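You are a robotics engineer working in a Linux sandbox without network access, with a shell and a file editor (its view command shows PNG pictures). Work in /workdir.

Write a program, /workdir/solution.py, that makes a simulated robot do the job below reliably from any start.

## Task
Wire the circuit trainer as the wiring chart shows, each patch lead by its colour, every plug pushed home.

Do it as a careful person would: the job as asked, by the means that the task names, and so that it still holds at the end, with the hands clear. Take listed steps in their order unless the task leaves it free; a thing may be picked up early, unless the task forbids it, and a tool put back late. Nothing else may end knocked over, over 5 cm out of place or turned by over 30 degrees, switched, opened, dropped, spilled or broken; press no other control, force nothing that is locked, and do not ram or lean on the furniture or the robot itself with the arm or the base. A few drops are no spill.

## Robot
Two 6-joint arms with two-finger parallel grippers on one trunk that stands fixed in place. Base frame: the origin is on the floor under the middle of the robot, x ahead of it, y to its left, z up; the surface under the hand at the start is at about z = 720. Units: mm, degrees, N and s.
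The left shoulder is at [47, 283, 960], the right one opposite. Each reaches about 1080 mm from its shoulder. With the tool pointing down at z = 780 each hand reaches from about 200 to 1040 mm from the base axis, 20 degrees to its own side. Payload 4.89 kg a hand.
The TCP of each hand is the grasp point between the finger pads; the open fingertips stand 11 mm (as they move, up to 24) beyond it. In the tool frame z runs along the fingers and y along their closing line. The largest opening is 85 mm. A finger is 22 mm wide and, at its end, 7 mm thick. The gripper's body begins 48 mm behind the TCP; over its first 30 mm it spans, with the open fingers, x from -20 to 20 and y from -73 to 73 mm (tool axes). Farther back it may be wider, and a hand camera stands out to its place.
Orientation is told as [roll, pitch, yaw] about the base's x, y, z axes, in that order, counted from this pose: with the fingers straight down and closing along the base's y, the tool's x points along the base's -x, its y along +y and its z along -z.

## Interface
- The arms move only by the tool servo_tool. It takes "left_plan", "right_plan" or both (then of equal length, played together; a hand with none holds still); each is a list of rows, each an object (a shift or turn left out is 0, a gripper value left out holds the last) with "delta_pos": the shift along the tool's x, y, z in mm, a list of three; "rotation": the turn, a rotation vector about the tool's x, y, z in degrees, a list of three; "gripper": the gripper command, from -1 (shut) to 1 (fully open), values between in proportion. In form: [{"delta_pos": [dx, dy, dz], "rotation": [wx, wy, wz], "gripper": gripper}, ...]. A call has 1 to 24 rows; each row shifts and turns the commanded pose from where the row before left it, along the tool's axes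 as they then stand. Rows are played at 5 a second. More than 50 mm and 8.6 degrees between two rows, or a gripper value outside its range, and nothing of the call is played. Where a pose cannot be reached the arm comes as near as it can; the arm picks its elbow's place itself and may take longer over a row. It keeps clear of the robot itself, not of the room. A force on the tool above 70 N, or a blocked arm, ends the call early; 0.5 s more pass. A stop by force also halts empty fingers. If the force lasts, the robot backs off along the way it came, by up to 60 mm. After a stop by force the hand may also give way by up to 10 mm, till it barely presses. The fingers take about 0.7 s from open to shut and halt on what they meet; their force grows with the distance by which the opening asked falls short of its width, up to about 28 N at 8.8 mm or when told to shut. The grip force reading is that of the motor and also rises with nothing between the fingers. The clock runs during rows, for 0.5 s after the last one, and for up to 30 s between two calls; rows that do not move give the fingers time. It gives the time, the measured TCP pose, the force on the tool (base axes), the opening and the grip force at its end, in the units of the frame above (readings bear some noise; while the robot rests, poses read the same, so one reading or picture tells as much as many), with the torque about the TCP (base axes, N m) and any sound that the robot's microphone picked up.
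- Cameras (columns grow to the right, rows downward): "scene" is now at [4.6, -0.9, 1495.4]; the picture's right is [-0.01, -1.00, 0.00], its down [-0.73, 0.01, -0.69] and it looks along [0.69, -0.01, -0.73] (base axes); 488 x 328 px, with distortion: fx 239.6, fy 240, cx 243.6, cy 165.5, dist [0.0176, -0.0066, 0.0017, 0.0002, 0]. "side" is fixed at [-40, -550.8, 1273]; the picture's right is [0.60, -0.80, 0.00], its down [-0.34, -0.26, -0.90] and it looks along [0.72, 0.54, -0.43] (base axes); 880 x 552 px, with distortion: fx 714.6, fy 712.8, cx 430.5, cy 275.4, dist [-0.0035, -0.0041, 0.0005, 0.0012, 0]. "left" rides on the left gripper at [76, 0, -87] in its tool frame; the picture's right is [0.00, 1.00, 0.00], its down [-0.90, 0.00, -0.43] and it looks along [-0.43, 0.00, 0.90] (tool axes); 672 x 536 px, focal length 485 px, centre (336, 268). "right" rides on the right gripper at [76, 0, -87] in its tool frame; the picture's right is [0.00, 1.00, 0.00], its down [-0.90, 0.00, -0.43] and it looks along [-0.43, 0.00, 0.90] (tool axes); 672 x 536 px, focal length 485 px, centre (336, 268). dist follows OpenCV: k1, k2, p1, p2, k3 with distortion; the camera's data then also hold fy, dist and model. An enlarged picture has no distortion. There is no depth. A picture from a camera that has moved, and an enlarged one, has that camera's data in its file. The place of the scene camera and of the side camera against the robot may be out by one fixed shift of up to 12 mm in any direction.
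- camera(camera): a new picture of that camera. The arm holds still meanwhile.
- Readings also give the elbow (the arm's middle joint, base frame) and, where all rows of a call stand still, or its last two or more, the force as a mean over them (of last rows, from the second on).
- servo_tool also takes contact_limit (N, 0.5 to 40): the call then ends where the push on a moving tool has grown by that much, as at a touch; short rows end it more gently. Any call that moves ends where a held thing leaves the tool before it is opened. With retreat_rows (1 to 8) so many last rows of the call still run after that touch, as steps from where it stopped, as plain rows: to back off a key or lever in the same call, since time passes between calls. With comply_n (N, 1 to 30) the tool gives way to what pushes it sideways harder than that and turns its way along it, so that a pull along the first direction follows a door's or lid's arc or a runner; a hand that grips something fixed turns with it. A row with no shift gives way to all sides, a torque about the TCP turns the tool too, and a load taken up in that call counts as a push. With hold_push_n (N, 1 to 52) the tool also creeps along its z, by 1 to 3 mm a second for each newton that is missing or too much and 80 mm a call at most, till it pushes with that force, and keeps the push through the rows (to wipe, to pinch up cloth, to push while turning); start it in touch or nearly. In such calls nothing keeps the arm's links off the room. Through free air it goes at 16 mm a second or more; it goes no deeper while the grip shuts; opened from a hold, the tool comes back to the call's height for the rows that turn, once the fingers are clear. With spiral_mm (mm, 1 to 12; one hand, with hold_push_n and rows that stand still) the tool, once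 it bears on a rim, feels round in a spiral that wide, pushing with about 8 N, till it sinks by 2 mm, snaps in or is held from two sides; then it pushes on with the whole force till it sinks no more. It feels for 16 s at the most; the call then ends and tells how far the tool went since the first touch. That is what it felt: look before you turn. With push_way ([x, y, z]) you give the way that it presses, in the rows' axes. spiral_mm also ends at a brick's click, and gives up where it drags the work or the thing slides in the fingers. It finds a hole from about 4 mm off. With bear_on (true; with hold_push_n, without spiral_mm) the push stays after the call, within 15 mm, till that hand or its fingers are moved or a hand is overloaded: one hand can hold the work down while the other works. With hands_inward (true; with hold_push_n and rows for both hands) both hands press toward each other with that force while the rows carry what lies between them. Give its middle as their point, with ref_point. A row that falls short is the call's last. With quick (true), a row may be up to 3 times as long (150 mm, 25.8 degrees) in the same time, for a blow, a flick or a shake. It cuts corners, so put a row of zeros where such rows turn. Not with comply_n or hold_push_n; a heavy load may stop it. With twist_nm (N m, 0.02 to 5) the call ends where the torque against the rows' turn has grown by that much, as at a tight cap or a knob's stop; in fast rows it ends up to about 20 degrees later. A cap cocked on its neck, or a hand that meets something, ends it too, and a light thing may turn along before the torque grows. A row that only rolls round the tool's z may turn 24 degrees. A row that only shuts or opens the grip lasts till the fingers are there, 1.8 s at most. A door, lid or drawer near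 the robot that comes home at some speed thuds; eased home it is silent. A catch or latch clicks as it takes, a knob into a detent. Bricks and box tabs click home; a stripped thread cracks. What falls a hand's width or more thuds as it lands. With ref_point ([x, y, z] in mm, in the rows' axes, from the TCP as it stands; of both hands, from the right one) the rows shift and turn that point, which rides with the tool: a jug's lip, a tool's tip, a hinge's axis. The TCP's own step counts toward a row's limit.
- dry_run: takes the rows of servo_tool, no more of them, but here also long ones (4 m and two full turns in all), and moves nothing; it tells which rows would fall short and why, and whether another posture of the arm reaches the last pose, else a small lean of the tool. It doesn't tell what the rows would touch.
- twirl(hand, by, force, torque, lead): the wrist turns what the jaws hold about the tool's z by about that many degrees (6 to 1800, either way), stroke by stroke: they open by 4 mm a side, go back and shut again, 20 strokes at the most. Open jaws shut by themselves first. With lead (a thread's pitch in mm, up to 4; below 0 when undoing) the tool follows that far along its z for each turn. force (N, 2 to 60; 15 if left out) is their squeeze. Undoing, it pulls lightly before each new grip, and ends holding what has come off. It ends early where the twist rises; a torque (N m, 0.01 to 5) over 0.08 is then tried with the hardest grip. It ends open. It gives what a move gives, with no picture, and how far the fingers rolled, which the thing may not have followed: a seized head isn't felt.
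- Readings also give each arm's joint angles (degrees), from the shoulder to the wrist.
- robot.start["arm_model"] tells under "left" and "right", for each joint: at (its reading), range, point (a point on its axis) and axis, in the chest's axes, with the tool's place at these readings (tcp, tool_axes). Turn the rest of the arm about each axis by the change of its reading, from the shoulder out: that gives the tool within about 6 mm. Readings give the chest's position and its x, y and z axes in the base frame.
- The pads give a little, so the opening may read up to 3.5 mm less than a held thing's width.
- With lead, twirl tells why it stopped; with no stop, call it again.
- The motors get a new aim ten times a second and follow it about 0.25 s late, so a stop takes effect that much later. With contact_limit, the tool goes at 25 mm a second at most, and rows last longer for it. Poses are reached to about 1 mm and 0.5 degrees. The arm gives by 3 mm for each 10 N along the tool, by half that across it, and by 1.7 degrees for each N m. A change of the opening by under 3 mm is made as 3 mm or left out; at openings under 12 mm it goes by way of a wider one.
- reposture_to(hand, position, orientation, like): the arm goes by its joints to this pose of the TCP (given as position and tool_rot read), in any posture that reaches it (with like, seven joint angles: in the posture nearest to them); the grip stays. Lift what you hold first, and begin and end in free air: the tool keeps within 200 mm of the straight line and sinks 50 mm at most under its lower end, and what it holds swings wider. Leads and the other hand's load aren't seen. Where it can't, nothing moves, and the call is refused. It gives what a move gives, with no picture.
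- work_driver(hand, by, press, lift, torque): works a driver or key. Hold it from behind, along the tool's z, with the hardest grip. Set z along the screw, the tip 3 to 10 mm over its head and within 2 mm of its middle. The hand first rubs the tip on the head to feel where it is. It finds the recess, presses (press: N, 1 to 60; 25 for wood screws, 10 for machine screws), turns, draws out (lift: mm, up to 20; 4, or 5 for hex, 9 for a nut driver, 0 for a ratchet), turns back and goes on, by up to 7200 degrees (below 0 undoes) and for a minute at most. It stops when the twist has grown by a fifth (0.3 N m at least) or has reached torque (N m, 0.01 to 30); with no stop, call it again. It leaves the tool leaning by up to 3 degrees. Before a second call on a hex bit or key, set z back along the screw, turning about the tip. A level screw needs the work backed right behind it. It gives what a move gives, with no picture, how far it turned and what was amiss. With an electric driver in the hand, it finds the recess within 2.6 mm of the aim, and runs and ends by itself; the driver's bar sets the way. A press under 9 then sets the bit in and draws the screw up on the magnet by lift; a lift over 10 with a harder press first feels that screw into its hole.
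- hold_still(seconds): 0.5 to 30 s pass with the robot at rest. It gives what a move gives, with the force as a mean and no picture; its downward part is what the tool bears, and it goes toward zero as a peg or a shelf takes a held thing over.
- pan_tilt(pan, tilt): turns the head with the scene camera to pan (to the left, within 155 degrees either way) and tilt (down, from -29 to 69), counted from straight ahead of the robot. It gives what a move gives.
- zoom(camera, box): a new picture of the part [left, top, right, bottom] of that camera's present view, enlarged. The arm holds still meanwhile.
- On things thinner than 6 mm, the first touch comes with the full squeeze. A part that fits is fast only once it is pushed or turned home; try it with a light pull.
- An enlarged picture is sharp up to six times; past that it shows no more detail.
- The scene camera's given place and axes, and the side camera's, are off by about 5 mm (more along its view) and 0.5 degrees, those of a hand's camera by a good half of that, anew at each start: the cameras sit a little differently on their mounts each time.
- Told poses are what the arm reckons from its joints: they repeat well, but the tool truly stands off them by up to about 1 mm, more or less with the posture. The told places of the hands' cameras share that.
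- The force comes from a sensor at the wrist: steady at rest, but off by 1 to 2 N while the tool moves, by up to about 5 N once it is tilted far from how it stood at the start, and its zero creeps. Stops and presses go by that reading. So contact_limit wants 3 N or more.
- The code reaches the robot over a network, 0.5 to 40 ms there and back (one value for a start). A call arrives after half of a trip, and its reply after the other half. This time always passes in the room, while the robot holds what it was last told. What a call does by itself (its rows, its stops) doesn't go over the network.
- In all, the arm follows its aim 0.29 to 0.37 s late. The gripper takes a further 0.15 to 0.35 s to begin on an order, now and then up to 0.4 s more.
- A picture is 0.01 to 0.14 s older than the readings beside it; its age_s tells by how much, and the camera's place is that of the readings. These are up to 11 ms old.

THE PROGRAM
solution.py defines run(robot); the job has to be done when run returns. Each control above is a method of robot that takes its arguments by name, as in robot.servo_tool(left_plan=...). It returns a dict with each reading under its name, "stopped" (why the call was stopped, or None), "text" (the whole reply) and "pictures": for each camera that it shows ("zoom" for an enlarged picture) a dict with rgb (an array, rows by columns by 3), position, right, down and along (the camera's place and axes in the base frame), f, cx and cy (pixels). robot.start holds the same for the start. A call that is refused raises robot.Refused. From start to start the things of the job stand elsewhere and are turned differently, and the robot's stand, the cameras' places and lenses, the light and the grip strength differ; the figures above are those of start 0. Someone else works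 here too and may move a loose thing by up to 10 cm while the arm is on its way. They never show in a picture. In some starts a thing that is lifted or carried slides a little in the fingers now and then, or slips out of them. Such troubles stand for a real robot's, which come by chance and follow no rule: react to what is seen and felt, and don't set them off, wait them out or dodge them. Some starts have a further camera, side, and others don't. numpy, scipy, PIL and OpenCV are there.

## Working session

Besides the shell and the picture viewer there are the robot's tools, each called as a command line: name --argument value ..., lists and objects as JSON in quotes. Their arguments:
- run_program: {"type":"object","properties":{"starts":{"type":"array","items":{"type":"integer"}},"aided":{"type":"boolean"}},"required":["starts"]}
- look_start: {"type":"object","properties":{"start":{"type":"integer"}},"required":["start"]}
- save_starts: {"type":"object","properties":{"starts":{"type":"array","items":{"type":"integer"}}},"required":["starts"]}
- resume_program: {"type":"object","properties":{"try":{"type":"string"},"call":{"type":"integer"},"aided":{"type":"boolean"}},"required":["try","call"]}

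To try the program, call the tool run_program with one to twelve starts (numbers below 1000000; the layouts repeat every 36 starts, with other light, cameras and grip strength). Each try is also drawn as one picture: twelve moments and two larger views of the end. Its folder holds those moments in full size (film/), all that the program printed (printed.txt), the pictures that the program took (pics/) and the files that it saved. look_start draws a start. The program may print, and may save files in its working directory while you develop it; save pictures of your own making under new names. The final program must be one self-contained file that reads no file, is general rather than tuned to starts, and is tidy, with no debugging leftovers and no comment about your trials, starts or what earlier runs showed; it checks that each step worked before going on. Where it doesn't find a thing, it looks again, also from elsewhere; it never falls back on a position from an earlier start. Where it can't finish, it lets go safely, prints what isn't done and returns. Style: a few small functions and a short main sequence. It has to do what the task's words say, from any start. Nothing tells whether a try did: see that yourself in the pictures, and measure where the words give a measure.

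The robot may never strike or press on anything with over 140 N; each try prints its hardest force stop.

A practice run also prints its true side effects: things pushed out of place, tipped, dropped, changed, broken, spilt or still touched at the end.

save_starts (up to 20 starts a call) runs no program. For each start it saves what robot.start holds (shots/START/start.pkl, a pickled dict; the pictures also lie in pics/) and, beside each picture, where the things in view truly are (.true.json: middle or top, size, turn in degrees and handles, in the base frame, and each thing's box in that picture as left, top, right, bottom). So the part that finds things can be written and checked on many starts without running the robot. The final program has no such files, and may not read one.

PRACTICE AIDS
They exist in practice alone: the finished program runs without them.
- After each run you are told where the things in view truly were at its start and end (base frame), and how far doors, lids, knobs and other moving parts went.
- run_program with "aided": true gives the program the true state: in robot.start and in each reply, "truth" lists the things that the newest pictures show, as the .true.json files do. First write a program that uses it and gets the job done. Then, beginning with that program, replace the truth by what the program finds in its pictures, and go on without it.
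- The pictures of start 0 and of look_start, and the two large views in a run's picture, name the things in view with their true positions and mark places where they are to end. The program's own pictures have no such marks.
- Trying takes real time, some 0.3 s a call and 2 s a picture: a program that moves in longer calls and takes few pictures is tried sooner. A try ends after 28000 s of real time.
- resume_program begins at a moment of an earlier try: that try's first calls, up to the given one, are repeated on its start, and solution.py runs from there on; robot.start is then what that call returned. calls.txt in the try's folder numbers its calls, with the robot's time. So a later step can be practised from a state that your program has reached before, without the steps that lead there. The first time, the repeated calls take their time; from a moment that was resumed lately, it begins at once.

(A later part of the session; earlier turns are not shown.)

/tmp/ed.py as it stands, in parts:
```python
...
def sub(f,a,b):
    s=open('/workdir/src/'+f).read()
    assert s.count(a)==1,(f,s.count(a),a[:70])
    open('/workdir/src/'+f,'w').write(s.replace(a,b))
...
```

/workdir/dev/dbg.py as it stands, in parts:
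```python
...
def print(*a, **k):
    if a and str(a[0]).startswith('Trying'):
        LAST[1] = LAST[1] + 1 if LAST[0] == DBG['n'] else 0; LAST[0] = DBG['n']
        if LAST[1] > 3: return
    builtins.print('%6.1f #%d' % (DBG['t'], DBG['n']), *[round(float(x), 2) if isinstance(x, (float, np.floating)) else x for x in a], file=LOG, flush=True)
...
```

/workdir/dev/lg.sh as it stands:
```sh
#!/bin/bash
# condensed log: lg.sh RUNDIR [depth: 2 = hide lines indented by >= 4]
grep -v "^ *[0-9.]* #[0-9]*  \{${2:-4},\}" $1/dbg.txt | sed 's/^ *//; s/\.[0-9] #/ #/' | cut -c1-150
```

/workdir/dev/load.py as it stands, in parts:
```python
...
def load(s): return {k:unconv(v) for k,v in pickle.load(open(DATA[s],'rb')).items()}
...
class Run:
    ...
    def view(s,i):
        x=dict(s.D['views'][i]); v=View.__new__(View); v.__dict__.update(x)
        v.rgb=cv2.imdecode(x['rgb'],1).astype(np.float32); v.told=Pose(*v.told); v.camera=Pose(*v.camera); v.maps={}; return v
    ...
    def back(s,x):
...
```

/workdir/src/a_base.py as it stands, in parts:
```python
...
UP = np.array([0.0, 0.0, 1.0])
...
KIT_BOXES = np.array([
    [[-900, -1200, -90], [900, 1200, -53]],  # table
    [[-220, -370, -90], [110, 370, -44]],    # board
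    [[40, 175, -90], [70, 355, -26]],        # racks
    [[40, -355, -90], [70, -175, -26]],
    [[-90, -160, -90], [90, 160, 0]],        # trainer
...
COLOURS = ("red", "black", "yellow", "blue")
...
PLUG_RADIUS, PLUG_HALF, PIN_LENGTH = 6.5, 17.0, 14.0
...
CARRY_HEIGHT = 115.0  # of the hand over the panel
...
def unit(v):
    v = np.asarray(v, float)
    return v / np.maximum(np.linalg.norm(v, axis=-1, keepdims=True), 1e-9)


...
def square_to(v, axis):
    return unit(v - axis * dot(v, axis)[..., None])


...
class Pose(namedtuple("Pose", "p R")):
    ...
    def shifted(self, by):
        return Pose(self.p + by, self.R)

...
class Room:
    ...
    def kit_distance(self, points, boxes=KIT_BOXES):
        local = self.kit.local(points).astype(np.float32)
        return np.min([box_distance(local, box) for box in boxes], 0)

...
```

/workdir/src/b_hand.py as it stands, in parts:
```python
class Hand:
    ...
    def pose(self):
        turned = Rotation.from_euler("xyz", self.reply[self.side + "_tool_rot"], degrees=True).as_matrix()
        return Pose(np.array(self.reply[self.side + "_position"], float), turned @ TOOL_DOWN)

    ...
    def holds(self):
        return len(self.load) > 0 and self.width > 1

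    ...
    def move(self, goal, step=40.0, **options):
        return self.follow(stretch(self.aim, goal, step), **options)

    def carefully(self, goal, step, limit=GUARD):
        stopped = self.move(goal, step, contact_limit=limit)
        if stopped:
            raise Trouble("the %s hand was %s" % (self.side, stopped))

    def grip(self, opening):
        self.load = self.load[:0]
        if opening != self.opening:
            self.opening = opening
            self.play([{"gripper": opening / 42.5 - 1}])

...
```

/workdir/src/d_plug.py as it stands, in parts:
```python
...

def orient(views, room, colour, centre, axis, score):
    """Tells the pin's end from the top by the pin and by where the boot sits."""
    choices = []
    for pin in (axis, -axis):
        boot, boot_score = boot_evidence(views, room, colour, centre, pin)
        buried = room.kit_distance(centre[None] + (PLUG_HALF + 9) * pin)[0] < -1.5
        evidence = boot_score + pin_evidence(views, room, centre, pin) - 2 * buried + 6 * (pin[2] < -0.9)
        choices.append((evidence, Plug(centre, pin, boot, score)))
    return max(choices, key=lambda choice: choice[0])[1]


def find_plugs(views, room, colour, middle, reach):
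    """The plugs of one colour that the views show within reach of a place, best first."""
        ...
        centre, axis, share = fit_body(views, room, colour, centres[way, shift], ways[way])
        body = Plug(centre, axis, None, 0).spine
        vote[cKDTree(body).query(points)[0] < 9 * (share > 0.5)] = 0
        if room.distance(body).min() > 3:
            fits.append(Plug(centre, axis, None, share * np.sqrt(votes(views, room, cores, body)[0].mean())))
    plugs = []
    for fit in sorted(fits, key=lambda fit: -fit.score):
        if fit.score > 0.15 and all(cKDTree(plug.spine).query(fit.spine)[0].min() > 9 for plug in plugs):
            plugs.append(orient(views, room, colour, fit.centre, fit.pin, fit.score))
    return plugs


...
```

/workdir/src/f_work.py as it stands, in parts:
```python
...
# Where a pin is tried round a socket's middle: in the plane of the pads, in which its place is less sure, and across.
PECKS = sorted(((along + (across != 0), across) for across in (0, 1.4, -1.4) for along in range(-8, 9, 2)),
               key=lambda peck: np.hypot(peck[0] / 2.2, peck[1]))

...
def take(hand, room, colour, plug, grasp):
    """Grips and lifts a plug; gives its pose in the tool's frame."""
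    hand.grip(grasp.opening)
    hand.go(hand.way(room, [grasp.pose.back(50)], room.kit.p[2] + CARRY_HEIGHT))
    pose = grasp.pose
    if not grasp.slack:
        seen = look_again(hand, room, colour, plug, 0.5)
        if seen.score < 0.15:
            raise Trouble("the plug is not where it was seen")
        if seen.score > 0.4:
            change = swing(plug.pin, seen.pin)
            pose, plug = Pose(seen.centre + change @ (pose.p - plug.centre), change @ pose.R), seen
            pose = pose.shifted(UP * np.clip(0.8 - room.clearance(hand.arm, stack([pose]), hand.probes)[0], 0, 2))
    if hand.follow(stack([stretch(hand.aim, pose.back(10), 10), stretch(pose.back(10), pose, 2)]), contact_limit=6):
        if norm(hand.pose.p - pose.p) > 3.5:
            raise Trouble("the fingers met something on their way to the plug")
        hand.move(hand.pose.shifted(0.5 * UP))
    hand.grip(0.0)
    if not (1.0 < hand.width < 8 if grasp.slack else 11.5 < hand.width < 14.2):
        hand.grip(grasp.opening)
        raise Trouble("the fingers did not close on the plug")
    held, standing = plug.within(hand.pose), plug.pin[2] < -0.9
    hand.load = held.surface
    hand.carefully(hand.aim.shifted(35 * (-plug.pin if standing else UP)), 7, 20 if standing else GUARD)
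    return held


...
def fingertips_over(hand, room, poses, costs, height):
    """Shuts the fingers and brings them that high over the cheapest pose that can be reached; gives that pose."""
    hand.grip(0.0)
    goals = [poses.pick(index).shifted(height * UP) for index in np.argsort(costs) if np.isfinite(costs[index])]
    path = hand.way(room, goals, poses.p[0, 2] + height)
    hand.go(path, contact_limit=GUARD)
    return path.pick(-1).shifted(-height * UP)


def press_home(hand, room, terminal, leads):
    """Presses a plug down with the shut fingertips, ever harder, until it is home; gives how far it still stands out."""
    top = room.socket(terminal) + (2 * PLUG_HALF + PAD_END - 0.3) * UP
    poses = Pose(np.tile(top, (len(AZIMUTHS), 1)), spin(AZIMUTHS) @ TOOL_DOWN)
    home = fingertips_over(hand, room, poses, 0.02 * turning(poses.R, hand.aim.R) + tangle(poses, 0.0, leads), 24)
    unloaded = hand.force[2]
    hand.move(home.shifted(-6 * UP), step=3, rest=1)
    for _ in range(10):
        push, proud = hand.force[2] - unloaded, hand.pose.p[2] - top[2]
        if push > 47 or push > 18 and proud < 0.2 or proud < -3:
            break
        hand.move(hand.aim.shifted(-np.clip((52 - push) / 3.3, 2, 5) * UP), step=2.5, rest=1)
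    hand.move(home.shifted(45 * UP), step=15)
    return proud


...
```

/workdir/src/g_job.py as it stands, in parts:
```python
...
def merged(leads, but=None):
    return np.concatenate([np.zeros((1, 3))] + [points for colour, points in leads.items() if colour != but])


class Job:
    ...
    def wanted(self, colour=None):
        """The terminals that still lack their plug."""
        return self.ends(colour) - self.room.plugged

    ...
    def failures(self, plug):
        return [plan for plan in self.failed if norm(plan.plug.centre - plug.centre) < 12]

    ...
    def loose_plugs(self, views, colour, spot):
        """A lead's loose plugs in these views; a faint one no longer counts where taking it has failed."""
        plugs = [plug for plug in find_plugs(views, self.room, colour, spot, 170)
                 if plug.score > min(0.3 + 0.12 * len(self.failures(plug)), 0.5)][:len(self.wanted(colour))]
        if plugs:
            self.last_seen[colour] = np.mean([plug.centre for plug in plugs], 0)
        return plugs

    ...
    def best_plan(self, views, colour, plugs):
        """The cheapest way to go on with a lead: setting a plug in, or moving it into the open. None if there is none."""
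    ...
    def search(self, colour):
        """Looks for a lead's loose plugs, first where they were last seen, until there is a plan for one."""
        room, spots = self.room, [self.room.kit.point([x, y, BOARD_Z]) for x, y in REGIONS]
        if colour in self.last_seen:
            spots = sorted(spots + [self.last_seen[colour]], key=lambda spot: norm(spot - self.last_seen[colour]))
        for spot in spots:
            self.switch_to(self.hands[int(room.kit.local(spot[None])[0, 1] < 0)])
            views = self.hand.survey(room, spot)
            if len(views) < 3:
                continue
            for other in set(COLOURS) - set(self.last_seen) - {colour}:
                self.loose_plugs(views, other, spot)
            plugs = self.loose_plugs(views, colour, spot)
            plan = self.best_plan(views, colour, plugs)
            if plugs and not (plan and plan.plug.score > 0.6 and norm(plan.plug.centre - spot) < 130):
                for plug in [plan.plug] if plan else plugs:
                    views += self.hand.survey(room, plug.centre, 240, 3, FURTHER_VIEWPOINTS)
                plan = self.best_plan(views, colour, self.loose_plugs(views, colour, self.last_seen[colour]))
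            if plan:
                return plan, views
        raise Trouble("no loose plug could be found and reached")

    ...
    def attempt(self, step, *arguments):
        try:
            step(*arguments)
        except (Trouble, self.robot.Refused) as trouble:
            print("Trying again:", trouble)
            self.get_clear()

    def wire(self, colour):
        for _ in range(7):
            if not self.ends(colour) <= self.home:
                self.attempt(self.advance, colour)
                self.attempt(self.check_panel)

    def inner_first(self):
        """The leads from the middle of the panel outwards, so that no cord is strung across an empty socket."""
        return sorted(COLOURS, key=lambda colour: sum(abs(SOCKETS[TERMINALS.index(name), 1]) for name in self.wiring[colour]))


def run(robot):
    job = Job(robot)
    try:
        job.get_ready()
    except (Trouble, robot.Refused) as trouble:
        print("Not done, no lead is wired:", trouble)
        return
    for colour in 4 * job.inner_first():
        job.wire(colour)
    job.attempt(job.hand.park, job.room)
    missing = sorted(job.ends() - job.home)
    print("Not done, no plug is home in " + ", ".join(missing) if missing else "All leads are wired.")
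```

View /workdir/dev/a.png

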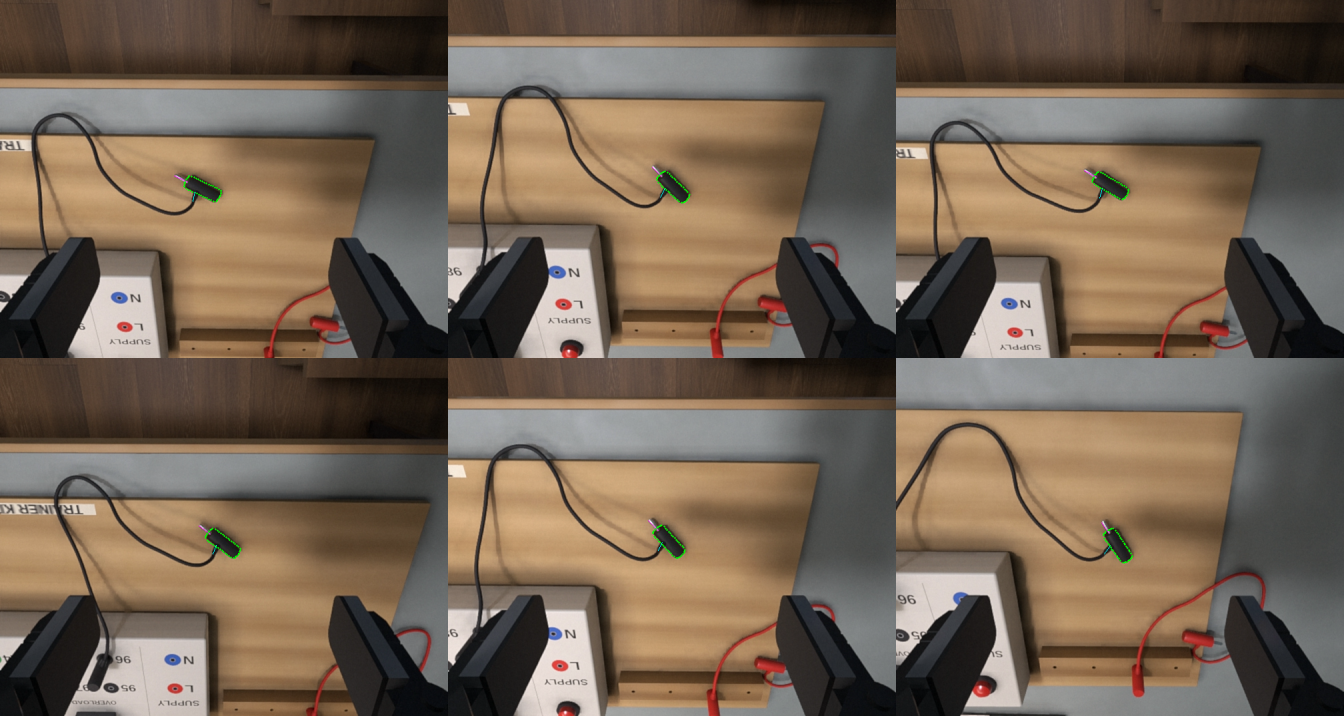

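```bash
cd /workdir && python - <<'E'
import sys; sys.path.insert(0,'dev')
from ed import *
sub('d_plug.py','''def orient(views,''','''def settled(room, centre, axis):
    """A body's centre and axis, raised at either end as far as its shadow has sunk it into the board or the table."""
    ends = centre + np.outer([-PLUG_HALF, PLUG_HALF], axis)
    sunk = -room.kit_distance(ends + PLUG_RADIUS * square_to(-UP, axis), KIT_BOXES[:2])
    ends += np.outer(np.clip(sunk, 0, 3), UP)
    return ends.mean(0), unit(ends[1] - ends[0])


def orient(views,''')
sub('d_plug.py','''orient(views, room, colour, fit.centre, fit.pin, fit.score))''','''orient(views, room, colour, *settled(room, fit.centre, fit.pin), fit.score))''')
sub('f_work.py','''PECKS = sorted(((along + (across != 0), across) for across in (0, 1.4, -1.4) for along in range(-8, 9, 2)),
               key=lambda peck: np.hypot(peck[0] / 2.2, peck[1]))''','''PECKS = sorted(((along + 0.7 + (across != 0), across) for across in (0, 1.4, -1.4) for along in range(-8, 9, 2)),
               key=lambda peck: np.hypot((peck[0] - 0.8) / 2.2, peck[1]))''')
sub('f_work.py','''    """Shuts the fingers and brings them that high over the cheapest pose that can be reached; gives that pose."""
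    hand.grip(0.0)
''','''    """Shuts the fingers above all cords and brings them that high over the cheapest pose in reach; gives that pose."""
    hand.carefully(hand.aim.shifted(max(room.kit.p[2] + CARRY_HEIGHT - hand.aim.p[2], 0) * UP), 20)
    hand.grip(0.0)
''')
sub('f_work.py','''    hand.move(home.shifted(45 * UP), step=15)
    return proud''','''    if hand.move(home.shifted(45 * UP), step=15):
        hand.move(home.shifted(45 * UP), step=15)
    return proud''')
sub('g_job.py','''        plugs = [plug for plug in find_plugs(views, self.room, colour, spot, 170)
                 if plug.score > min(0.3 + 0.12 * len(self.failures(plug)), 0.5)][:len(self.wanted(colour))]
        if plugs:
''','''        plugs = [plug for plug in find_plugs(views, self.room, colour, spot, 170)
                 if plug.score > min(0.3 + 0.12 * len(self.failures(plug)), 0.5)][:len(self.wanted(colour))]
        if plugs and plugs[0].score > 0.5:
''')
sub('g_job.py','''                plan = self.best_plan(views, colour, self.loose_plugs(views, colour, self.last_seen[colour]))''','''                middle = np.mean([plug.centre for plug in plugs], 0)
                plan = self.best_plan(views, colour, self.loose_plugs(views, colour, middle))''')
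sub('g_job.py','''    def wire(self, colour):
        for _ in range(7):
            if not self.ends(colour) <= self.home:
                self.attempt(self.advance, colour)
                self.attempt(self.check_panel)
''','''    def wire(self):
        """Works on lead after lead, and comes back to those that are not done."""
        for colour, _ in product(3 * self.inner_first(), range(7)):
            if not self.ends(colour) <= self.home:
                self.attempt(self.advance, colour)
                self.attempt(self.check_panel)

    def firm_up(self):
        """Presses every plug once more, since a tug on its cord may have lifted it."""
        for colour in COLOURS:
            for name in self.ends(colour) & self.home:
                self.attempt(press_home, self.hand, self.room, name, merged(self.on_panel, colour))
        self.attempt(self.check_panel)
''')
sub('g_job.py','''    for colour in 4 * job.inner_first():
        job.wire(colour)
''','''    job.wire()
    job.firm_up()
    job.wire()
''')
E
cat > dev/t_x.py <<'E'
exec(open('/workdir/dev/load.py').read())
R=Run('019_start45')
for i in [e['i'] for e in R.events if e['name']=='best_plan' and 38<e['i']<150]:
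    job,views,colour,plugs=R.back(R.events[i]['args']); views=[R.view(k) for k in views]; job.switch_to=lambda h:None
    K=job.room.kit
    if not plugs: continue
    c,a=settled(job.room,plugs[0].centre,plugs[0].pin); q=plugs[0]._replace(centre=c,pin=a,boot=square_to(plugs[0].boot,a))
    p=job.best_plan(views,colour,[q])
    print(i,(c-plugs[0].centre).round(1),round(plugs[0].pin[2],2),round(a[2],2),p.terminal,'slack %.0f cost %.1f/%.1f'%(p.grasp.slack,p.cost,p.grasp.cost))
E
python dev/t_x.py; cat runs/019_start4*/dbg.txt | grep -A3 "PLAN.*slack" | grep force | sed 's/.* w //' | tr '\n' ' '
```

```text
41 [0.  0.  0.7] -0.07 -0.03 None slack 18 cost 13.9/3.4
47 [0.  0.  1.5] 0.3 0.21 None slack 0 cost 15.5/2.5
62 [0.  0.  1.3] 0.08 0.01 13 slack 0 cost 4.3/3.2
64 [0.  0.  1.2] 0.08 0.0 13 slack 0 cost 5.0/3.7
70 [0.  0.  1.5] 0.16 0.08 13 slack 0 cost 4.3/3.1
77 [0.  0.  1.5] 0.14 0.06 13 slack 0 cost 3.8/2.6
93 [0.  0.  1.5] 0.15 0.07 13 slack 0 cost 4.2/3.1
99 [0.  0.  1.5] 0.13 0.05 13 slack 0 cost 4.3/3.2
105 [0.  0.  1.4] 0.13 0.04 13 slack 0 cost 4.3/3.2
120 [0.  0.  1.5] 0.12 0.04 13 slack 0 cost 4.2/3.2
126 [0.  0.  1.5] 0.1 0.01 13 slack 0 cost 4.3/3.1
131 [0.  0.  1.5] 0.14 0.05 13 slack 0 cost 4.8/3.7
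146 [0.  0.  1.5] 0.14 0.05 13 slack 0 cost 5.7/4.3
1.5 1.9 2.2 1.4 1.4 1.5 1.5 1.5 1.5 1.5 2.4 2.9 0.0 0.0 1.9 2.8 2.4 2.8 2.4 2.8 0.0 2.8 2.3 
```

```bash
cd /workdir && python - <<'E'
import sys; sys.path.insert(0,'dev')
from ed import *
sub('d_plug.py','np.clip(sunk, 0, 3)','np.clip(sunk, 0, 4.5)')
sub('f_work.py','(1.0 < hand.width < 8','(0.6 < hand.width < 8')
sub('b_hand.py','and self.width > 1','and self.width > 0.6')
E
dev/mk.sh; cp -r src dev/src_v3
```

```text
(no output)
```

run_program --starts '[49,50,51,52,53,54,55,56,57,58,59,60]'

```text
start 49: the program ran to its end; ended at 1430 s after 927 calls; force stops 0; side effects: none; picture: runs/020_start49/film.png
truly, at the start (base frame, mm): red patch lead middle [703.0, 289.0, 739.0]; red patch plug middle [738.0, 333.0, 726.0], turned 81.0 degrees; red patch plug middle [809.0, 251.0, 726.0], turned -18.0 degrees; black patch lead middle [764.0, 193.0, 754.0]; black patch plug middle [829.0, 196.0, 726.0], turned 89.0 degrees; black patch plug middle [757.0, 163.0, 736.0], turned -177.0 degrees; yellow patch lead middle [771.0, -337.0, 751.0]; yellow patch plug middle [769.0, -239.0, 735.0], turned -114.0 degrees; yellow patch plug middle [751.0, -310.0, 735.0], turned 11.0 degrees; blue patch lead middle [683.0, -440.0, 731.0]; blue patch plug middle [721.0, -336.0, 757.0], turned -91.0 degrees; blue patch plug middle [752.0, -451.0, 726.0], turned 123.0 degrees; circuit trainer middle [672.0, -45.0, 778.0], turned -91.0 degrees; trainer kit board middle [617.0, -44.0, 733.0], turned -91.0 degrees
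truly, at the end (base frame, mm): red patch lead middle [685.0, 116.0, 779.0]; red patch plug middle [656.0, 10.0, 783.0], turned 101.0 degrees; red patch plug middle [658.0, 80.0, 783.0], turned -154.0 degrees; black patch lead middle [612.0, -42.0, 783.0]; black patch plug middle [654.0, -105.0, 783.0], turned 58.0 degrees; black patch plug middle [612.0, 11.0, 783.0], turned -65.0 degrees; yellow patch lead middle [646.0, -122.0, 804.0]; yellow patch plug middle [652.0, -170.0, 783.0], turned -176.0 degrees; blue patch lead middle [582.0, -49.0, 789.0]; blue patch plug middle [614.0, 81.0, 783.0], turned -117.0 degrees; blue patch plug middle [608.0, -169.0, 783.0], turned -74.0 degrees

start 50: the program ran to its end; ended at 1160 s after 682 calls; force stops 0; side effects: none; picture: runs/020_start50/film.png
truly, at the start (base frame, mm): red patch lead middle [705.0, 316.0, 747.0]; red patch plug middle [726.0, 409.0, 726.0], turned 16.0 degrees; red patch plug middle [752.0, 288.0, 735.0], turned -3.0 degrees; black patch lead middle [730.0, 266.0, 752.0]; black patch plug middle [759.0, 244.0, 735.0], turned -18.0 degrees; black patch plug middle [785.0, 189.0, 733.0], turned 27.0 degrees; yellow patch lead middle [653.0, -207.0, 741.0]; yellow patch plug middle [766.0, -214.0, 735.0], turned -6.0 degrees; yellow patch plug middle [723.0, -240.0, 757.0], turned -90.0 degrees; blue patch lead middle [655.0, -311.0, 753.0]; blue patch plug middle [697.0, -266.0, 735.0], turned -9.0 degrees; blue patch plug middle [770.0, -311.0, 735.0], turned -58.0 degrees; circuit trainer middle [668.0, 0.0, 778.0], turned -90.0 degrees; trainer kit board middle [613.0, 0.0, 733.0], turned -90.0 degrees
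truly, at the end (base frame, mm): red patch lead middle [689.0, 114.0, 777.0]; red patch plug middle [650.0, 125.0, 783.0], turned -168.0 degrees; red patch plug middle [651.0, 56.0, 783.0], turned -78.0 degrees; black patch lead middle [630.0, 5.0, 811.0]; black patch plug middle [651.0, -60.0, 783.0], turned -160.0 degrees; black patch plug middle [606.0, 55.0, 783.0], turned -61.0 degrees; yellow patch lead middle [584.0, -101.0, 770.0]; yellow patch plug middle [607.0, -60.0, 783.0], turned -163.0 degrees; yellow patch plug middle [650.0, -125.0, 783.0], turned -30.0 degrees; blue patch lead middle [570.0, -37.0, 775.0]; blue patch plug middle [606.0, 125.0, 783.0], turned -46.0 degrees; blue patch plug middle [606.0, -124.0, 783.0], turned -108.0 degrees

start 51: the program ran to its end; ended at 1270 s after 763 calls; force stops 0; side effects: none; picture: runs/020_start51/film.png
truly, at the start (base frame, mm): red patch lead middle [627.0, 303.0, 732.0]; red patch plug middle [713.0, 333.0, 726.0], turned -60.0 degrees; red patch plug middle [723.0, 240.0, 757.0], turned -90.0 degrees; black patch lead middle [740.0, 155.0, 741.0]; black patch plug middle [723.0, 190.0, 757.0], turned -90.0 degrees; black patch plug middle [823.0, 146.0, 726.0], turned 21.0 degrees; yellow patch lead middle [624.0, -268.0, 737.0]; yellow patch plug middle [723.0, -245.0, 757.0], turned -90.0 degrees; yellow patch plug middle [723.0, -290.0, 757.0], turned -90.0 degrees; blue patch lead middle [700.0, -336.0, 749.0]; blue patch plug middle [753.0, -337.0, 735.0], turned -7.0 degrees; blue patch plug middle [724.0, -436.0, 729.0], turned -101.0 degrees; circuit trainer middle [668.0, -50.0, 778.0], turned -90.0 degrees; trainer kit board middle [613.0, -50.0, 733.0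], turned -90.0 degrees
truly, at the end (base frame, mm): red patch lead middle [703.0, 106.0, 769.0]; red patch plug middle [651.0, 5.0, 783.0], turned 117.0 degrees; red patch plug middle [651.0, 75.0, 783.0], turned -153.0 degrees; black patch lead middle [567.0, -48.0, 793.0]; black patch plug middle [607.0, 5.0, 783.0], turned -104.0 degrees; black patch plug middle [651.0, -110.0, 783.0], turned -169.0 degrees; yellow patch lead middle [559.0, -178.0, 772.0]; yellow patch plug middle [651.0, -175.0, 783.0], turned -153.0 degrees; yellow patch plug middle [607.0, -110.0, 783.0], turned -75.0 degrees; blue patch lead middle [586.0, -30.0, 792.0]; blue patch plug middle [607.0, 75.0, 783.0], turned -162.0 degrees; blue patch plug middle [607.0, -175.0, 783.0], turned -98.0 degrees

start 52: the program ran to its end; ended at 9835 s after 8870 calls; force stops 0; side effects: none; picture: runs/020_start52/film.png
truly, at the start (base frame, mm): red patch lead middle [631.0, 405.0, 737.0]; red patch plug middle [730.0, 426.0, 757.0], turned -91.0 degrees; red patch plug middle [729.0, 381.0, 757.0], turned -91.0 degrees; black patch lead middle [703.0, 295.0, 751.0]; black patch plug middle [668.0, 352.0, 735.0], turned -12.0 degrees; black patch plug middle [751.0, 317.0, 735.0], turned -177.0 degrees; yellow patch lead middle [699.0, -151.0, 745.0]; yellow patch plug middle [718.0, -104.0, 757.0], turned -91.0 degrees; yellow patch plug middle [750.0, -131.0, 735.0], turned -21.0 degrees; blue patch lead middle [726.0, -165.0, 753.0]; blue patch plug middle [743.0, -185.0, 735.0], turned 171.0 degrees; blue patch plug middle [701.0, -286.0, 737.0], turned -180.0 degrees; circuit trainer middle [667.0, 92.0, 778.0], turned -91.0 degrees; trainer kit board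 middle [612.0, 93.0, 733.0], turned -91.0 degrees
truly, at the end (base frame, mm): red patch lead middle [409.0, 244.0, 681.0]; red patch plug middle [427.0, 208.0, 727.0], turned -176.0 degrees; red patch plug middle [397.0, 249.0, 522.0], turned -173.0 degrees; black patch lead middle [601.0, 125.0, 795.0]; black patch plug middle [583.0, 24.0, 783.0], turned 118.0 degrees; black patch plug middle [517.0, 128.0, 783.0], turned -59.0 degrees; yellow patch lead middle [558.0, -7.0, 792.0]; yellow patch plug middle [595.0, -40.0, 783.0], turned -117.0 degrees; yellow patch plug middle [539.0, 15.0, 783.0], turned -51.0 degrees; blue patch lead middle [485.0, 62.0, 787.0]; blue patch plug middle [552.0, -48.0, 783.0], turned -134.0 degrees; blue patch plug middle [504.0, 197.0, 783.0], turned 7.0 degrees

start 53: the program ran to its end; ended at 1374 s after 800 calls; force stops 0; side effects: none; picture: runs/020_start53/film.png
truly, at the start (base frame, mm): red patch lead middle [683.0, 375.0, 735.0]; red patch plug middle [764.0, 446.0, 726.0], turned 74.0 degrees; red patch plug middle [773.0, 340.0, 757.0], turned -90.0 degrees; black patch lead middle [780.0, 328.0, 752.0]; black patch plug middle [863.0, 304.0, 726.0], turned -68.0 degrees; black patch plug middle [836.0, 257.0, 733.0], turned 23.0 degrees; yellow patch lead middle [707.0, -197.0, 742.0]; yellow patch plug middle [773.0, -145.0, 757.0], turned -92.0 degrees; yellow patch plug middle [806.0, -165.0, 738.0], turned -21.0 degrees; blue patch lead middle [748.0, -211.0, 739.0]; blue patch plug middle [803.0, -212.0, 735.0], turned 1.0 degrees; blue patch plug middle [757.0, -328.0, 729.0], turned -143.0 degrees; circuit trainer middle [718.0, 50.0, 778.0], turned -90.0 degrees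; trainer kit board middle [663.0, 50.0, 733.0], turned -90.0 degrees
truly, at the end (base frame, mm): red patch lead middle [765.0, 191.0, 769.0]; red patch plug middle [700.0, 105.0, 783.0], turned 100.0 degrees; red patch plug middle [700.0, 175.0, 783.0], turned -161.0 degrees; black patch lead middle [663.0, 74.0, 781.0]; black patch plug middle [656.0, 105.0, 783.0], turned -85.0 degrees; black patch plug middle [700.0, -10.0, 783.0], turned -52.0 degrees; yellow patch lead middle [699.0, -80.0, 801.0]; yellow patch plug middle [656.0, -10.0, 783.0], turned -23.0 degrees; yellow patch plug middle [700.0, -75.0, 783.0], turned -44.0 degrees; blue patch lead middle [628.0, 30.0, 762.0]; blue patch plug middle [656.0, 175.0, 783.0], turned -56.0 degrees; blue patch plug middle [656.0, -75.0, 783.0], turned 82.0 degrees

start 54: the program ran to its end; ended at 1270 s after 785 calls; force stops 0; side effects: none; picture: runs/020_start54/film.png
truly, at the start (base frame, mm): red patch lead middle [578.0, 376.0, 732.0]; red patch plug middle [672.0, 442.0, 726.0], turned 65.0 degrees; red patch plug middle [664.0, 323.0, 757.0], turned -89.0 degrees; black patch lead middle [636.0, 226.0, 735.0]; black patch plug middle [665.0, 273.0, 757.0], turned -89.0 degrees; black patch plug middle [752.0, 234.0, 726.0], turned 93.0 degrees; yellow patch lead middle [572.0, -186.0, 737.0]; yellow patch plug middle [671.0, -162.0, 757.0], turned -89.0 degrees; yellow patch plug middle [671.0, -207.0, 757.0], turned -89.0 degrees; blue patch lead middle [757.0, -213.0, 744.0]; blue patch plug middle [708.0, -235.0, 735.0], turned 32.0 degrees; blue patch plug middle [702.0, -301.0, 741.0], turned 53.0 degrees; circuit trainer middle [613.0, 33.0, 778.0], turned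 -89.0 degrees; trainer kit board middle [558.0, 32.0, 733.0], turned -89.0 degrees
truly, at the end (base frame, mm): red patch lead middle [509.0, 130.0, 789.0]; red patch plug middle [590.0, 164.0, 783.0], turned -112.0 degrees; red patch plug middle [593.0, 94.0, 783.0], turned -61.0 degrees; black patch lead middle [600.0, 48.0, 792.0]; black patch plug middle [549.0, 92.0, 783.0], turned -87.0 degrees; black patch plug middle [597.0, -21.0, 783.0], turned 43.0 degrees; yellow patch lead middle [507.0, -90.0, 771.0]; yellow patch plug middle [599.0, -86.0, 783.0], turned -151.0 degrees; yellow patch plug middle [553.0, -23.0, 783.0], turned -81.0 degrees; blue patch lead middle [550.0, 14.0, 798.0]; blue patch plug middle [547.0, 162.0, 783.0], turned -23.0 degrees; blue patch plug middle [555.0, -88.0, 783.0], turned -68.0 degrees

start 55: the program ran to its end; ended at 1532 s after 966 calls; force stops 0; side effects: none; picture: runs/020_start55/film.png
truly, at the start (base frame, mm): red patch lead middle [634.0, 355.0, 735.0]; red patch plug middle [706.0, 440.0, 726.0], turned 44.0 degrees; red patch plug middle [739.0, 334.0, 757.0], turned -92.0 degrees; black patch lead middle [709.0, 281.0, 747.0]; black patch plug middle [781.0, 292.0, 735.0], turned -86.0 degrees; black patch plug middle [806.0, 239.0, 726.0], turned -2.0 degrees; yellow patch lead middle [688.0, -159.0, 742.0]; yellow patch plug middle [770.0, -152.0, 735.0], turned -92.0 degrees; yellow patch plug middle [773.0, -195.0, 735.0], turned 24.0 degrees; blue patch lead middle [693.0, -320.0, 735.0]; blue patch plug middle [757.0, -249.0, 735.0], turned -44.0 degrees; blue patch plug middle [747.0, -316.0, 735.0], turned 107.0 degrees; circuit trainer middle [674.0, 47.0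, 778.0], turned -92.0 degrees; trainer kit board middle [619.0, 48.0, 733.0], turned -92.0 degrees; wiring chart middle [952.0, -2.0, 853.0], turned -90.0 degrees
truly, at the end (base frame, mm): red patch lead middle [583.0, 148.0, 797.0]; red patch plug middle [661.0, 172.0, 783.0], turned -131.0 degrees; red patch plug middle [658.0, 102.0, 783.0], turned -54.0 degrees; black patch lead middle [647.0, 125.0, 781.0]; black patch plug middle [654.0, -13.0, 783.0], turned -163.0 degrees; black patch plug middle [614.0, 104.0, 783.0], turned -175.0 degrees; yellow patch lead middle [633.0, 23.0, 786.0]; yellow patch plug middle [652.0, -78.0, 783.0], turned -173.0 degrees; yellow patch plug middle [610.0, -11.0, 783.0], turned -124.0 degrees; blue patch lead middle [617.0, 64.0, 789.0]; blue patch plug middle [617.0, 174.0, 783.0], turned -2.0 degrees; blue patch plug middle [608.0, -76.0, 783.0], turned -165.0 degrees; circuit trainer middle [674.0, 47.0, 778.0], turned -92.0 degrees; trainer kit board middle [619.0, 48.0, 733.0], turned -92.0 degrees; wiring chart middle [952.0, -2.0, 853.0], turned -90.0 degrees

start 56: the program ran to its end; ended at 1673 s after 1012 calls; force stops 0; side effects: none; picture: runs/020_start56/film.png
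truly, at the start (base frame, mm): red patch lead middle [641.0, 331.0, 741.0]; red patch plug middle [673.0, 385.0, 757.0], turned -90.0 degrees; red patch plug middle [701.0, 324.0, 735.0], turned 5.0 degrees; black patch lead middle [656.0, 244.0, 740.0]; black patch plug middle [736.0, 303.0, 726.0], turned -6.0 degrees; black patch plug middle [757.0, 181.0, 726.0], turned -14.0 degrees; yellow patch lead middle [711.0, -127.0, 783.0]; yellow patch plug middle [737.0, -138.0, 726.0], turned -1.0 degrees; yellow patch plug middle [717.0, -189.0, 735.0], turned 25.0 degrees; blue patch lead middle [650.0, -261.0, 738.0]; blue patch plug middle [703.0, -222.0, 735.0], turned 2.0 degrees; blue patch plug middle [653.0, -314.0, 735.0], turned 90.0 degrees; circuit trainer middle [618.0, 50.0, 778.0], turned -90.0 degrees; trainer kit board middle [563.0, 50.0, 733.0], turned -90.0 degrees; wiring chart middle [881.0, 109.0, 853.0], turned -90.0 degrees
truly, at the end (base frame, mm): red patch lead middle [602.0, 161.0, 797.0]; red patch plug middle [601.0, 176.0, 783.0], turned -138.0 degrees; red patch plug middle [601.0, 105.0, 783.0], turned 168.0 degrees; black patch lead middle [586.0, 20.0, 785.0]; black patch plug middle [601.0, -10.0, 783.0], turned -131.0 degrees; black patch plug middle [557.0, 105.0, 783.0], turned -84.0 degrees; yellow patch lead middle [520.0, -44.0, 754.0]; yellow patch plug middle [601.0, -74.0, 783.0], turned -159.0 degrees; yellow patch plug middle [557.0, -10.0, 783.0], turned -119.0 degrees; blue patch lead middle [568.0, 18.0, 803.0]; blue patch plug middle [557.0, 175.0, 783.0], turned -83.0 degrees; blue patch plug middle [557.0, -74.0, 783.0], turned -65.0 degrees

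start 57: the program ran to its end; ended at 1216 s after 723 calls; force stops 0; side effects: none; picture: runs/020_start57/film.png
truly, at the start (base frame, mm): red patch lead middle [613.0, 238.0, 737.0]; red patch plug middle [711.0, 262.0, 757.0], turned -89.0 degrees; red patch plug middle [711.0, 217.0, 757.0], turned -89.0 degrees; black patch lead middle [761.0, 190.0, 749.0]; black patch plug middle [813.0, 212.0, 726.0], turned 25.0 degrees; black patch plug middle [809.0, 93.0, 726.0], turned -42.0 degrees; yellow patch lead middle [619.0, -291.0, 737.0]; yellow patch plug middle [718.0, -268.0, 757.0], turned -89.0 degrees; yellow patch plug middle [718.0, -313.0, 757.0], turned -89.0 degrees; blue patch lead middle [715.0, -406.0, 736.0]; blue patch plug middle [743.0, -340.0, 735.0], turned 11.0 degrees; blue patch plug middle [736.0, -466.0, 727.0], turned 114.0 degrees; circuit trainer middle [660.0, -73.0, 778.0], turned -89.0 degrees; trainer kit board middle [605.0, -74.0, 733.0], turned -89.0 degrees
truly, at the end (base frame, mm): red patch lead middle [564.0, 37.0, 775.0]; red patch plug middle [641.0, 51.0, 783.0], turned -142.0 degrees; red patch plug middle [642.0, -19.0, 783.0], turned -75.0 degrees; black patch lead middle [606.0, -59.0, 786.0]; black patch plug middle [598.0, -19.0, 783.0], turned -68.0 degrees; black patch plug middle [643.0, -134.0, 783.0], turned -48.0 degrees; yellow patch lead middle [546.0, -193.0, 767.0]; yellow patch plug middle [644.0, -199.0, 783.0], turned -144.0 degrees; yellow patch plug middle [599.0, -134.0, 783.0], turned -90.0 degrees; blue patch lead middle [596.0, -42.0, 798.0]; blue patch plug middle [597.0, 51.0, 783.0], turned -176.0 degrees; blue patch plug middle [600.0, -199.0, 783.0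], turned -107.0 degrees

start 58: the program ran to its end; ended at 1231 s after 755 calls; force stops 0; side effects: none; picture: runs/020_start58/film.png
truly, at the start (base frame, mm): red patch lead middle [643.0, 247.0, 752.0]; red patch plug middle [670.0, 331.0, 726.0], turned 83.0 degrees; red patch plug middle [700.0, 233.0, 735.0], turned 5.0 degrees; black patch lead middle [666.0, 162.0, 748.0]; black patch plug middle [760.0, 157.0, 726.0], turned 32.0 degrees; black patch plug middle [741.0, 106.0, 727.0], turned -5.0 degrees; yellow patch lead middle [600.0, -296.0, 744.0]; yellow patch plug middle [673.0, -245.0, 757.0], turned -91.0 degrees; yellow patch plug middle [714.0, -309.0, 740.0], turned 34.0 degrees; blue patch lead middle [663.0, -362.0, 739.0]; blue patch plug middle [708.0, -387.0, 735.0], turned -14.0 degrees; blue patch plug middle [659.0, -445.0, 726.0], turned 7.0 degrees; circuit trainer middle [618.0, -50.0, 778.0], turned -90.0 degrees; wiring chart middle [880.0, -161.0, 853.0], turned -81.0 degrees; trainer kit board middle [563.0, -50.0, 733.0], turned -90.0 degrees
truly, at the end (base frame, mm): red patch lead middle [567.0, 43.0, 783.0]; red patch plug middle [600.0, 75.0, 783.0], turned -41.0 degrees; red patch plug middle [600.0, 5.0, 783.0], turned -81.0 degrees; black patch lead middle [581.0, 7.0, 781.0]; black patch plug middle [556.0, 5.0, 783.0], turned -83.0 degrees; black patch plug middle [600.0, -110.0, 783.0], turned -153.0 degrees; yellow patch lead middle [518.0, -198.0, 757.0]; yellow patch plug middle [601.0, -175.0, 783.0], turned -30.0 degrees; yellow patch plug middle [557.0, -110.0, 783.0], turned -85.0 degrees; blue patch lead middle [542.0, -51.0, 795.0]; blue patch plug middle [557.0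, 75.0, 783.0], turned -130.0 degrees; blue patch plug middle [557.0, -175.0, 783.0], turned -108.0 degrees

start 59: the program ran to its end; ended at 1431 s after 853 calls; force stops 0; side effects: none; picture: runs/020_start59/film.png
truly, at the start (base frame, mm): red patch lead middle [547.0, 366.0, 731.0]; red patch plug middle [633.0, 369.0, 726.0], turned -91.0 degrees; red patch plug middle [617.0, 281.0, 757.0], turned -89.0 degrees; black patch lead middle [725.0, 281.0, 733.0]; black patch plug middle [644.0, 250.0, 735.0], turned 16.0 degrees; black patch plug middle [670.0, 178.0, 735.0], turned 53.0 degrees; yellow patch lead middle [612.0, -269.0, 750.0]; yellow patch plug middle [666.0, -211.0, 735.0], turned -44.0 degrees; yellow patch plug middle [669.0, -255.0, 735.0], turned -90.0 degrees; blue patch lead middle [611.0, -320.0, 751.0]; blue patch plug middle [638.0, -381.0, 735.0], turned -90.0 degrees; blue patch plug middle [655.0, -416.0, 726.0], turned -103.0 degrees; circuit trainer middle [566.0, -10.0, 778.0], turned -89.0 degrees; wiring chart middle [812.0, 30.0, 853.0], turned -90.0 degrees; trainer kit board middle [511.0, -11.0, 733.0], turned -89.0 degrees
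truly, at the end (base frame, mm): red patch lead middle [576.0, 125.0, 785.0]; red patch plug middle [547.0, 45.0, 783.0], turned -121.0 degrees; red patch plug middle [546.0, 115.0, 783.0], turned -156.0 degrees; black patch lead middle [541.0, 22.0, 791.0]; black patch plug middle [503.0, 45.0, 783.0], turned -177.0 degrees; black patch plug middle [549.0, -70.0, 783.0], turned -126.0 degrees; yellow patch lead middle [491.0, -47.0, 765.0]; yellow patch plug middle [505.0, -70.0, 783.0], turned -94.0 degrees; yellow patch plug middle [550.0, -134.0, 783.0], turned 156.0 degrees; blue patch lead middle [522.0, -37.0, 792.0]; blue patch plug middle [503.0, 115.0, 783.0], turned -109.0 degrees; blue patch plug middle [506.0, -135.0, 783.0], turned -79.0 degrees

start 60: the program ran to its end; ended at 1476 s after 881 calls; force stops 0; side effects: none; picture: runs/020_start60/film.png
truly, at the start (base frame, mm): red patch lead middle [551.0, 365.0, 735.0]; red patch plug middle [632.0, 426.0, 728.0], turned 64.0 degrees; red patch plug middle [647.0, 337.0, 757.0], turned -86.0 degrees; black patch lead middle [670.0, 271.0, 745.0]; black patch plug middle [679.0, 301.0, 735.0], turned -9.0 degrees; black patch plug middle [752.0, 251.0, 726.0], turned 10.0 degrees; yellow patch lead middle [648.0, -150.0, 738.0]; yellow patch plug middle [710.0, -147.0, 735.0], turned -19.0 degrees; yellow patch plug middle [654.0, -212.0, 735.0], turned -19.0 degrees; blue patch lead middle [667.0, -319.0, 732.0]; blue patch plug middle [687.0, -242.0, 757.0], turned -86.0 degrees; blue patch plug middle [716.0, -285.0, 735.0], turned -178.0 degrees; circuit trainer middle [612.0, 44.0, 778.0], turned -86.0 degrees; trainer kit board middle [558.0, 40.0, 733.0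], turned -86.0 degrees; wiring chart middle [906.0, -83.0, 853.0], turned -85.0 degrees
truly, at the end (base frame, mm): red patch lead middle [623.0, 179.0, 781.0]; red patch plug middle [588.0, 96.0, 783.0], turned -107.0 degrees; red patch plug middle [582.0, 166.0, 783.0], turned -156.0 degrees; black patch lead middle [571.0, 43.0, 796.0]; black patch plug middle [598.0, -19.0, 783.0], turned -131.0 degrees; black patch plug middle [544.0, 92.0, 783.0], turned -70.0 degrees; yellow patch lead middle [590.0, -45.0, 805.0]; yellow patch plug middle [603.0, -83.0, 783.0], turned -144.0 degrees; yellow patch plug middle [554.0, -22.0, 783.0], turned -155.0 degrees; blue patch lead middle [547.0, 76.0, 816.0]; blue patch plug middle [559.0, -87.0, 783.0], turned -151.0 degrees; blue patch plug middle [539.0, 162.0, 783.0], turned -78.0 degrees
```

```bash
cd /workdir; dev/lg.sh runs/020_start52 | grep -vE "(blue|yellow|red|black) v.*[0-9] $" | head -70 | cut -c1-160; cat runs/020_start52/printed.txt | sort | uniq -c
```

```text
62 #56 e0 PANEL v14 home   
79 #71 e14 PLAN l black -5,253,-38 -> 96 lean 59 cost 8.4/6.0 tilt 30
141 #98   set in 96 pecks 5 at 0.8 0.9 depth 4.6 boot -7,7,0
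158 #106 Trying again: the plug did not go home in socket 96
173 #121 e19 PANEL v24 home   
183 #134 e32 PLAN l black -78,84,16 -> 13 lean 29 cost 4.6/0.8 tilt 33
221 #148   set in 13 pecks 1 at 1.1 0.2 depth 14.6 boot 9,4,0
250 #170 e37 PANEL v34 home 13   
272 #193 e52 PLAN l black 77,178,-32 -> None slack 21 cost 11.6/3.6 tilt 28
300 #201 Trying again: the left hand did not arrive (stopped in row 9 (left hand): the force on the tool changed by as much as was asked; the commande
322 #218 e53 PANEL v45 home  PROUD 13 cov 95:18
353 #238 e62 PANEL v49 home 13   cov L:1 cov 95:17
458 #343 e101 PLAN r black -103,40,-37 -> None slack 61 cost 16.0/5.5 tilt 23
479 #352 Trying again: the right hand did not arrive (stopped in row 2 (right hand): the force on the tool changed by as much as was asked; the comman
504 #370 e102 PANEL v86 home  PROUD 13 cov 95:16
540 #390 e111 PANEL v90 home 13   cov 95:14 cov N:1
556 #405 e124 PLAN l black -106,30,-36 -> None slack 40 cost 18.6/5.6 tilt 24
572 #413 Trying again: the left hand did not arrive (stopped in row 5 (left hand): the force on the tool changed by as much as was asked; the commande
593 #430 e125 PANEL v98 home  PROUD 13 cov 95:35
593 #430 e134 SWEEP 95
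631 #450 e135 PANEL v102 home  PROUD 13 cov 95:36
631 #450 e144 SWEEP 95
670 #470 e145 PANEL v106 home  PROUD 13 cov 95:39
670 #470 e154 SWEEP 95
708 #490 e155 PANEL v110 home  PROUD 13 cov 95:37
720 #503 e168 PLAN l red 56,335,-11 -> L lean 0 cost 1.5/0.7 tilt 0
903 #601   laid at -148,223,-11 tilt 58
909 #604 Trying again: the pin did not find socket L
927 #619 e173 PANEL v120 home  PROUD 13 cov 95:37
938 #632 e186 PLAN l red -157,242,-37 -> L lean 29 cost 2.8/1.7 tilt 59
942 #634 Trying again: there is no clear way for the left hand
953 #647 e187 PANEL v128 home  PROUD 13 cov 95:35
964 #660 e200 PLAN l red -157,242,-37 -> L lean 59 cost 6.2/3.8 tilt 30
1144 #758   laid at -27,326,-13 tilt 33
1151 #761 Trying again: the pin did not find socket L
1166 #776 e205 PANEL v138 home  PROUD 13 cov 95:39
1177 #789 e218 PLAN l red 56,288,-10 -> L lean 0 cost 1.5/0.7 tilt 5
1353 #885   laid at -186,227,-11 tilt 57
1360 #888 Trying again: the pin did not find socket L
1376 #903 e223 PANEL v148 home  PROUD 13 cov 95:35
1402 #930 e238 PLAN r yellow 55,-194,-9 -> A1 lean 0 cost 1.8/1.0 tilt 1
1492 #974   set in A1 pecks 11 at 2.9 -2.2 depth 10.4 boot -5,-8,0
1522 #996 e243 PANEL v162 home A1  PROUD 13 cov 95:24
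1534 #1009 e254 PLAN r yellow 86,-226,-37 -> None slack 114 cost 15.6/7.6 tilt 8
1567 #1018   laid at -47,-297,4 tilt 8
1585 #1035 e258 PLAN r yellow -24,-268,-31 -> 14 lean 29 cost 2.5/1.8 tilt 48
1659 #1071   set in 14 pecks 8 at 4.1 -0.6 depth 9.2 boot -10,-3,0
1691 #1094 e263 PANEL v176 home 14 A1  PROUD 13 cov 95:22
1703 #1107 e274 PLAN r blue 127,-221,-44 -> None lean -105 cost 9.6/1.6 tilt 4
1744 #1118   laid at -160,-218,-14 tilt 14
1762 #1135 e279 PLAN r blue -133,-203,-37 -> A2 lean 29 cost 2.3/1.7 tilt 59
1828 #1166   set in A2 pecks 6 at 0.1 1.2 depth 13.9 boot -10,-3,-0
1857 #1188 e284 PANEL v191 home 14 A1 A2  PROUD 13 cov 95:23
1868 #1201 e295 PLAN r blue -15,-299,-37 -> N lean 29 cost 3.8/3.3 tilt 59
1916 #1212 Trying again: the right hand did not arrive (stopped in row 16 (right hand): the force on the tool changed by as much as was asked; the com
1938 #1229 e297 PANEL v200 home 14 A1  PROUD A2PROUD 13 cov 95:22
1976 #1249 e306 PANEL v204 home 14 A1 A2  PROUD 13 cov 95:20
2055 #1336 e329 PLAN l blue -174,5,-23 -> N lean 0 cost 1.9/0.7 tilt 45
2082 #1346   STOP stopped in row 8 (left hand): the held thing left the tool; the commanded pose is now the measured o
2082 #1346 Trying again: the left hand did not arrive (stopped in row 8 (left hand): the held thing left the tool; the commanded pose is now the measu
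2099 #1361 e331 PANEL v237 home 14 A1  PROUD A2PROUD 13 cov 95:36
2131 #1381 e340 PANEL v241 home 14 A1 A2  PROUD 13 cov 95:35
2154 #1404 e353 PLAN l blue -132,51,-25 -> N lean 29 cost 2.1/1.4 tilt 55
2198 #1420   set in N pecks 1 at 1.0 -0.7 depth 6.9 boot -6,8,-0
2213 #1428 Trying again: the plug did not go home in socket N
2229 #1443 e358 PANEL v254 home 14 A1 A2  PROUD 13 cov 95:7
2240 #1456 e369 PLAN l blue -29,99,6 -> None lean -90 cost 9.4/1.4 tilt 1
2268 #1466   laid at -162,51,-16 tilt 0
2285 #1483 e374 PLAN l blue -146,63,-37 -> N lean 45 cost 10.0/3.4 tilt 44
2326 #1499   set in N pecks 1 at 0.9 -0.6 depth 9.4 boot -10,-2,0
```

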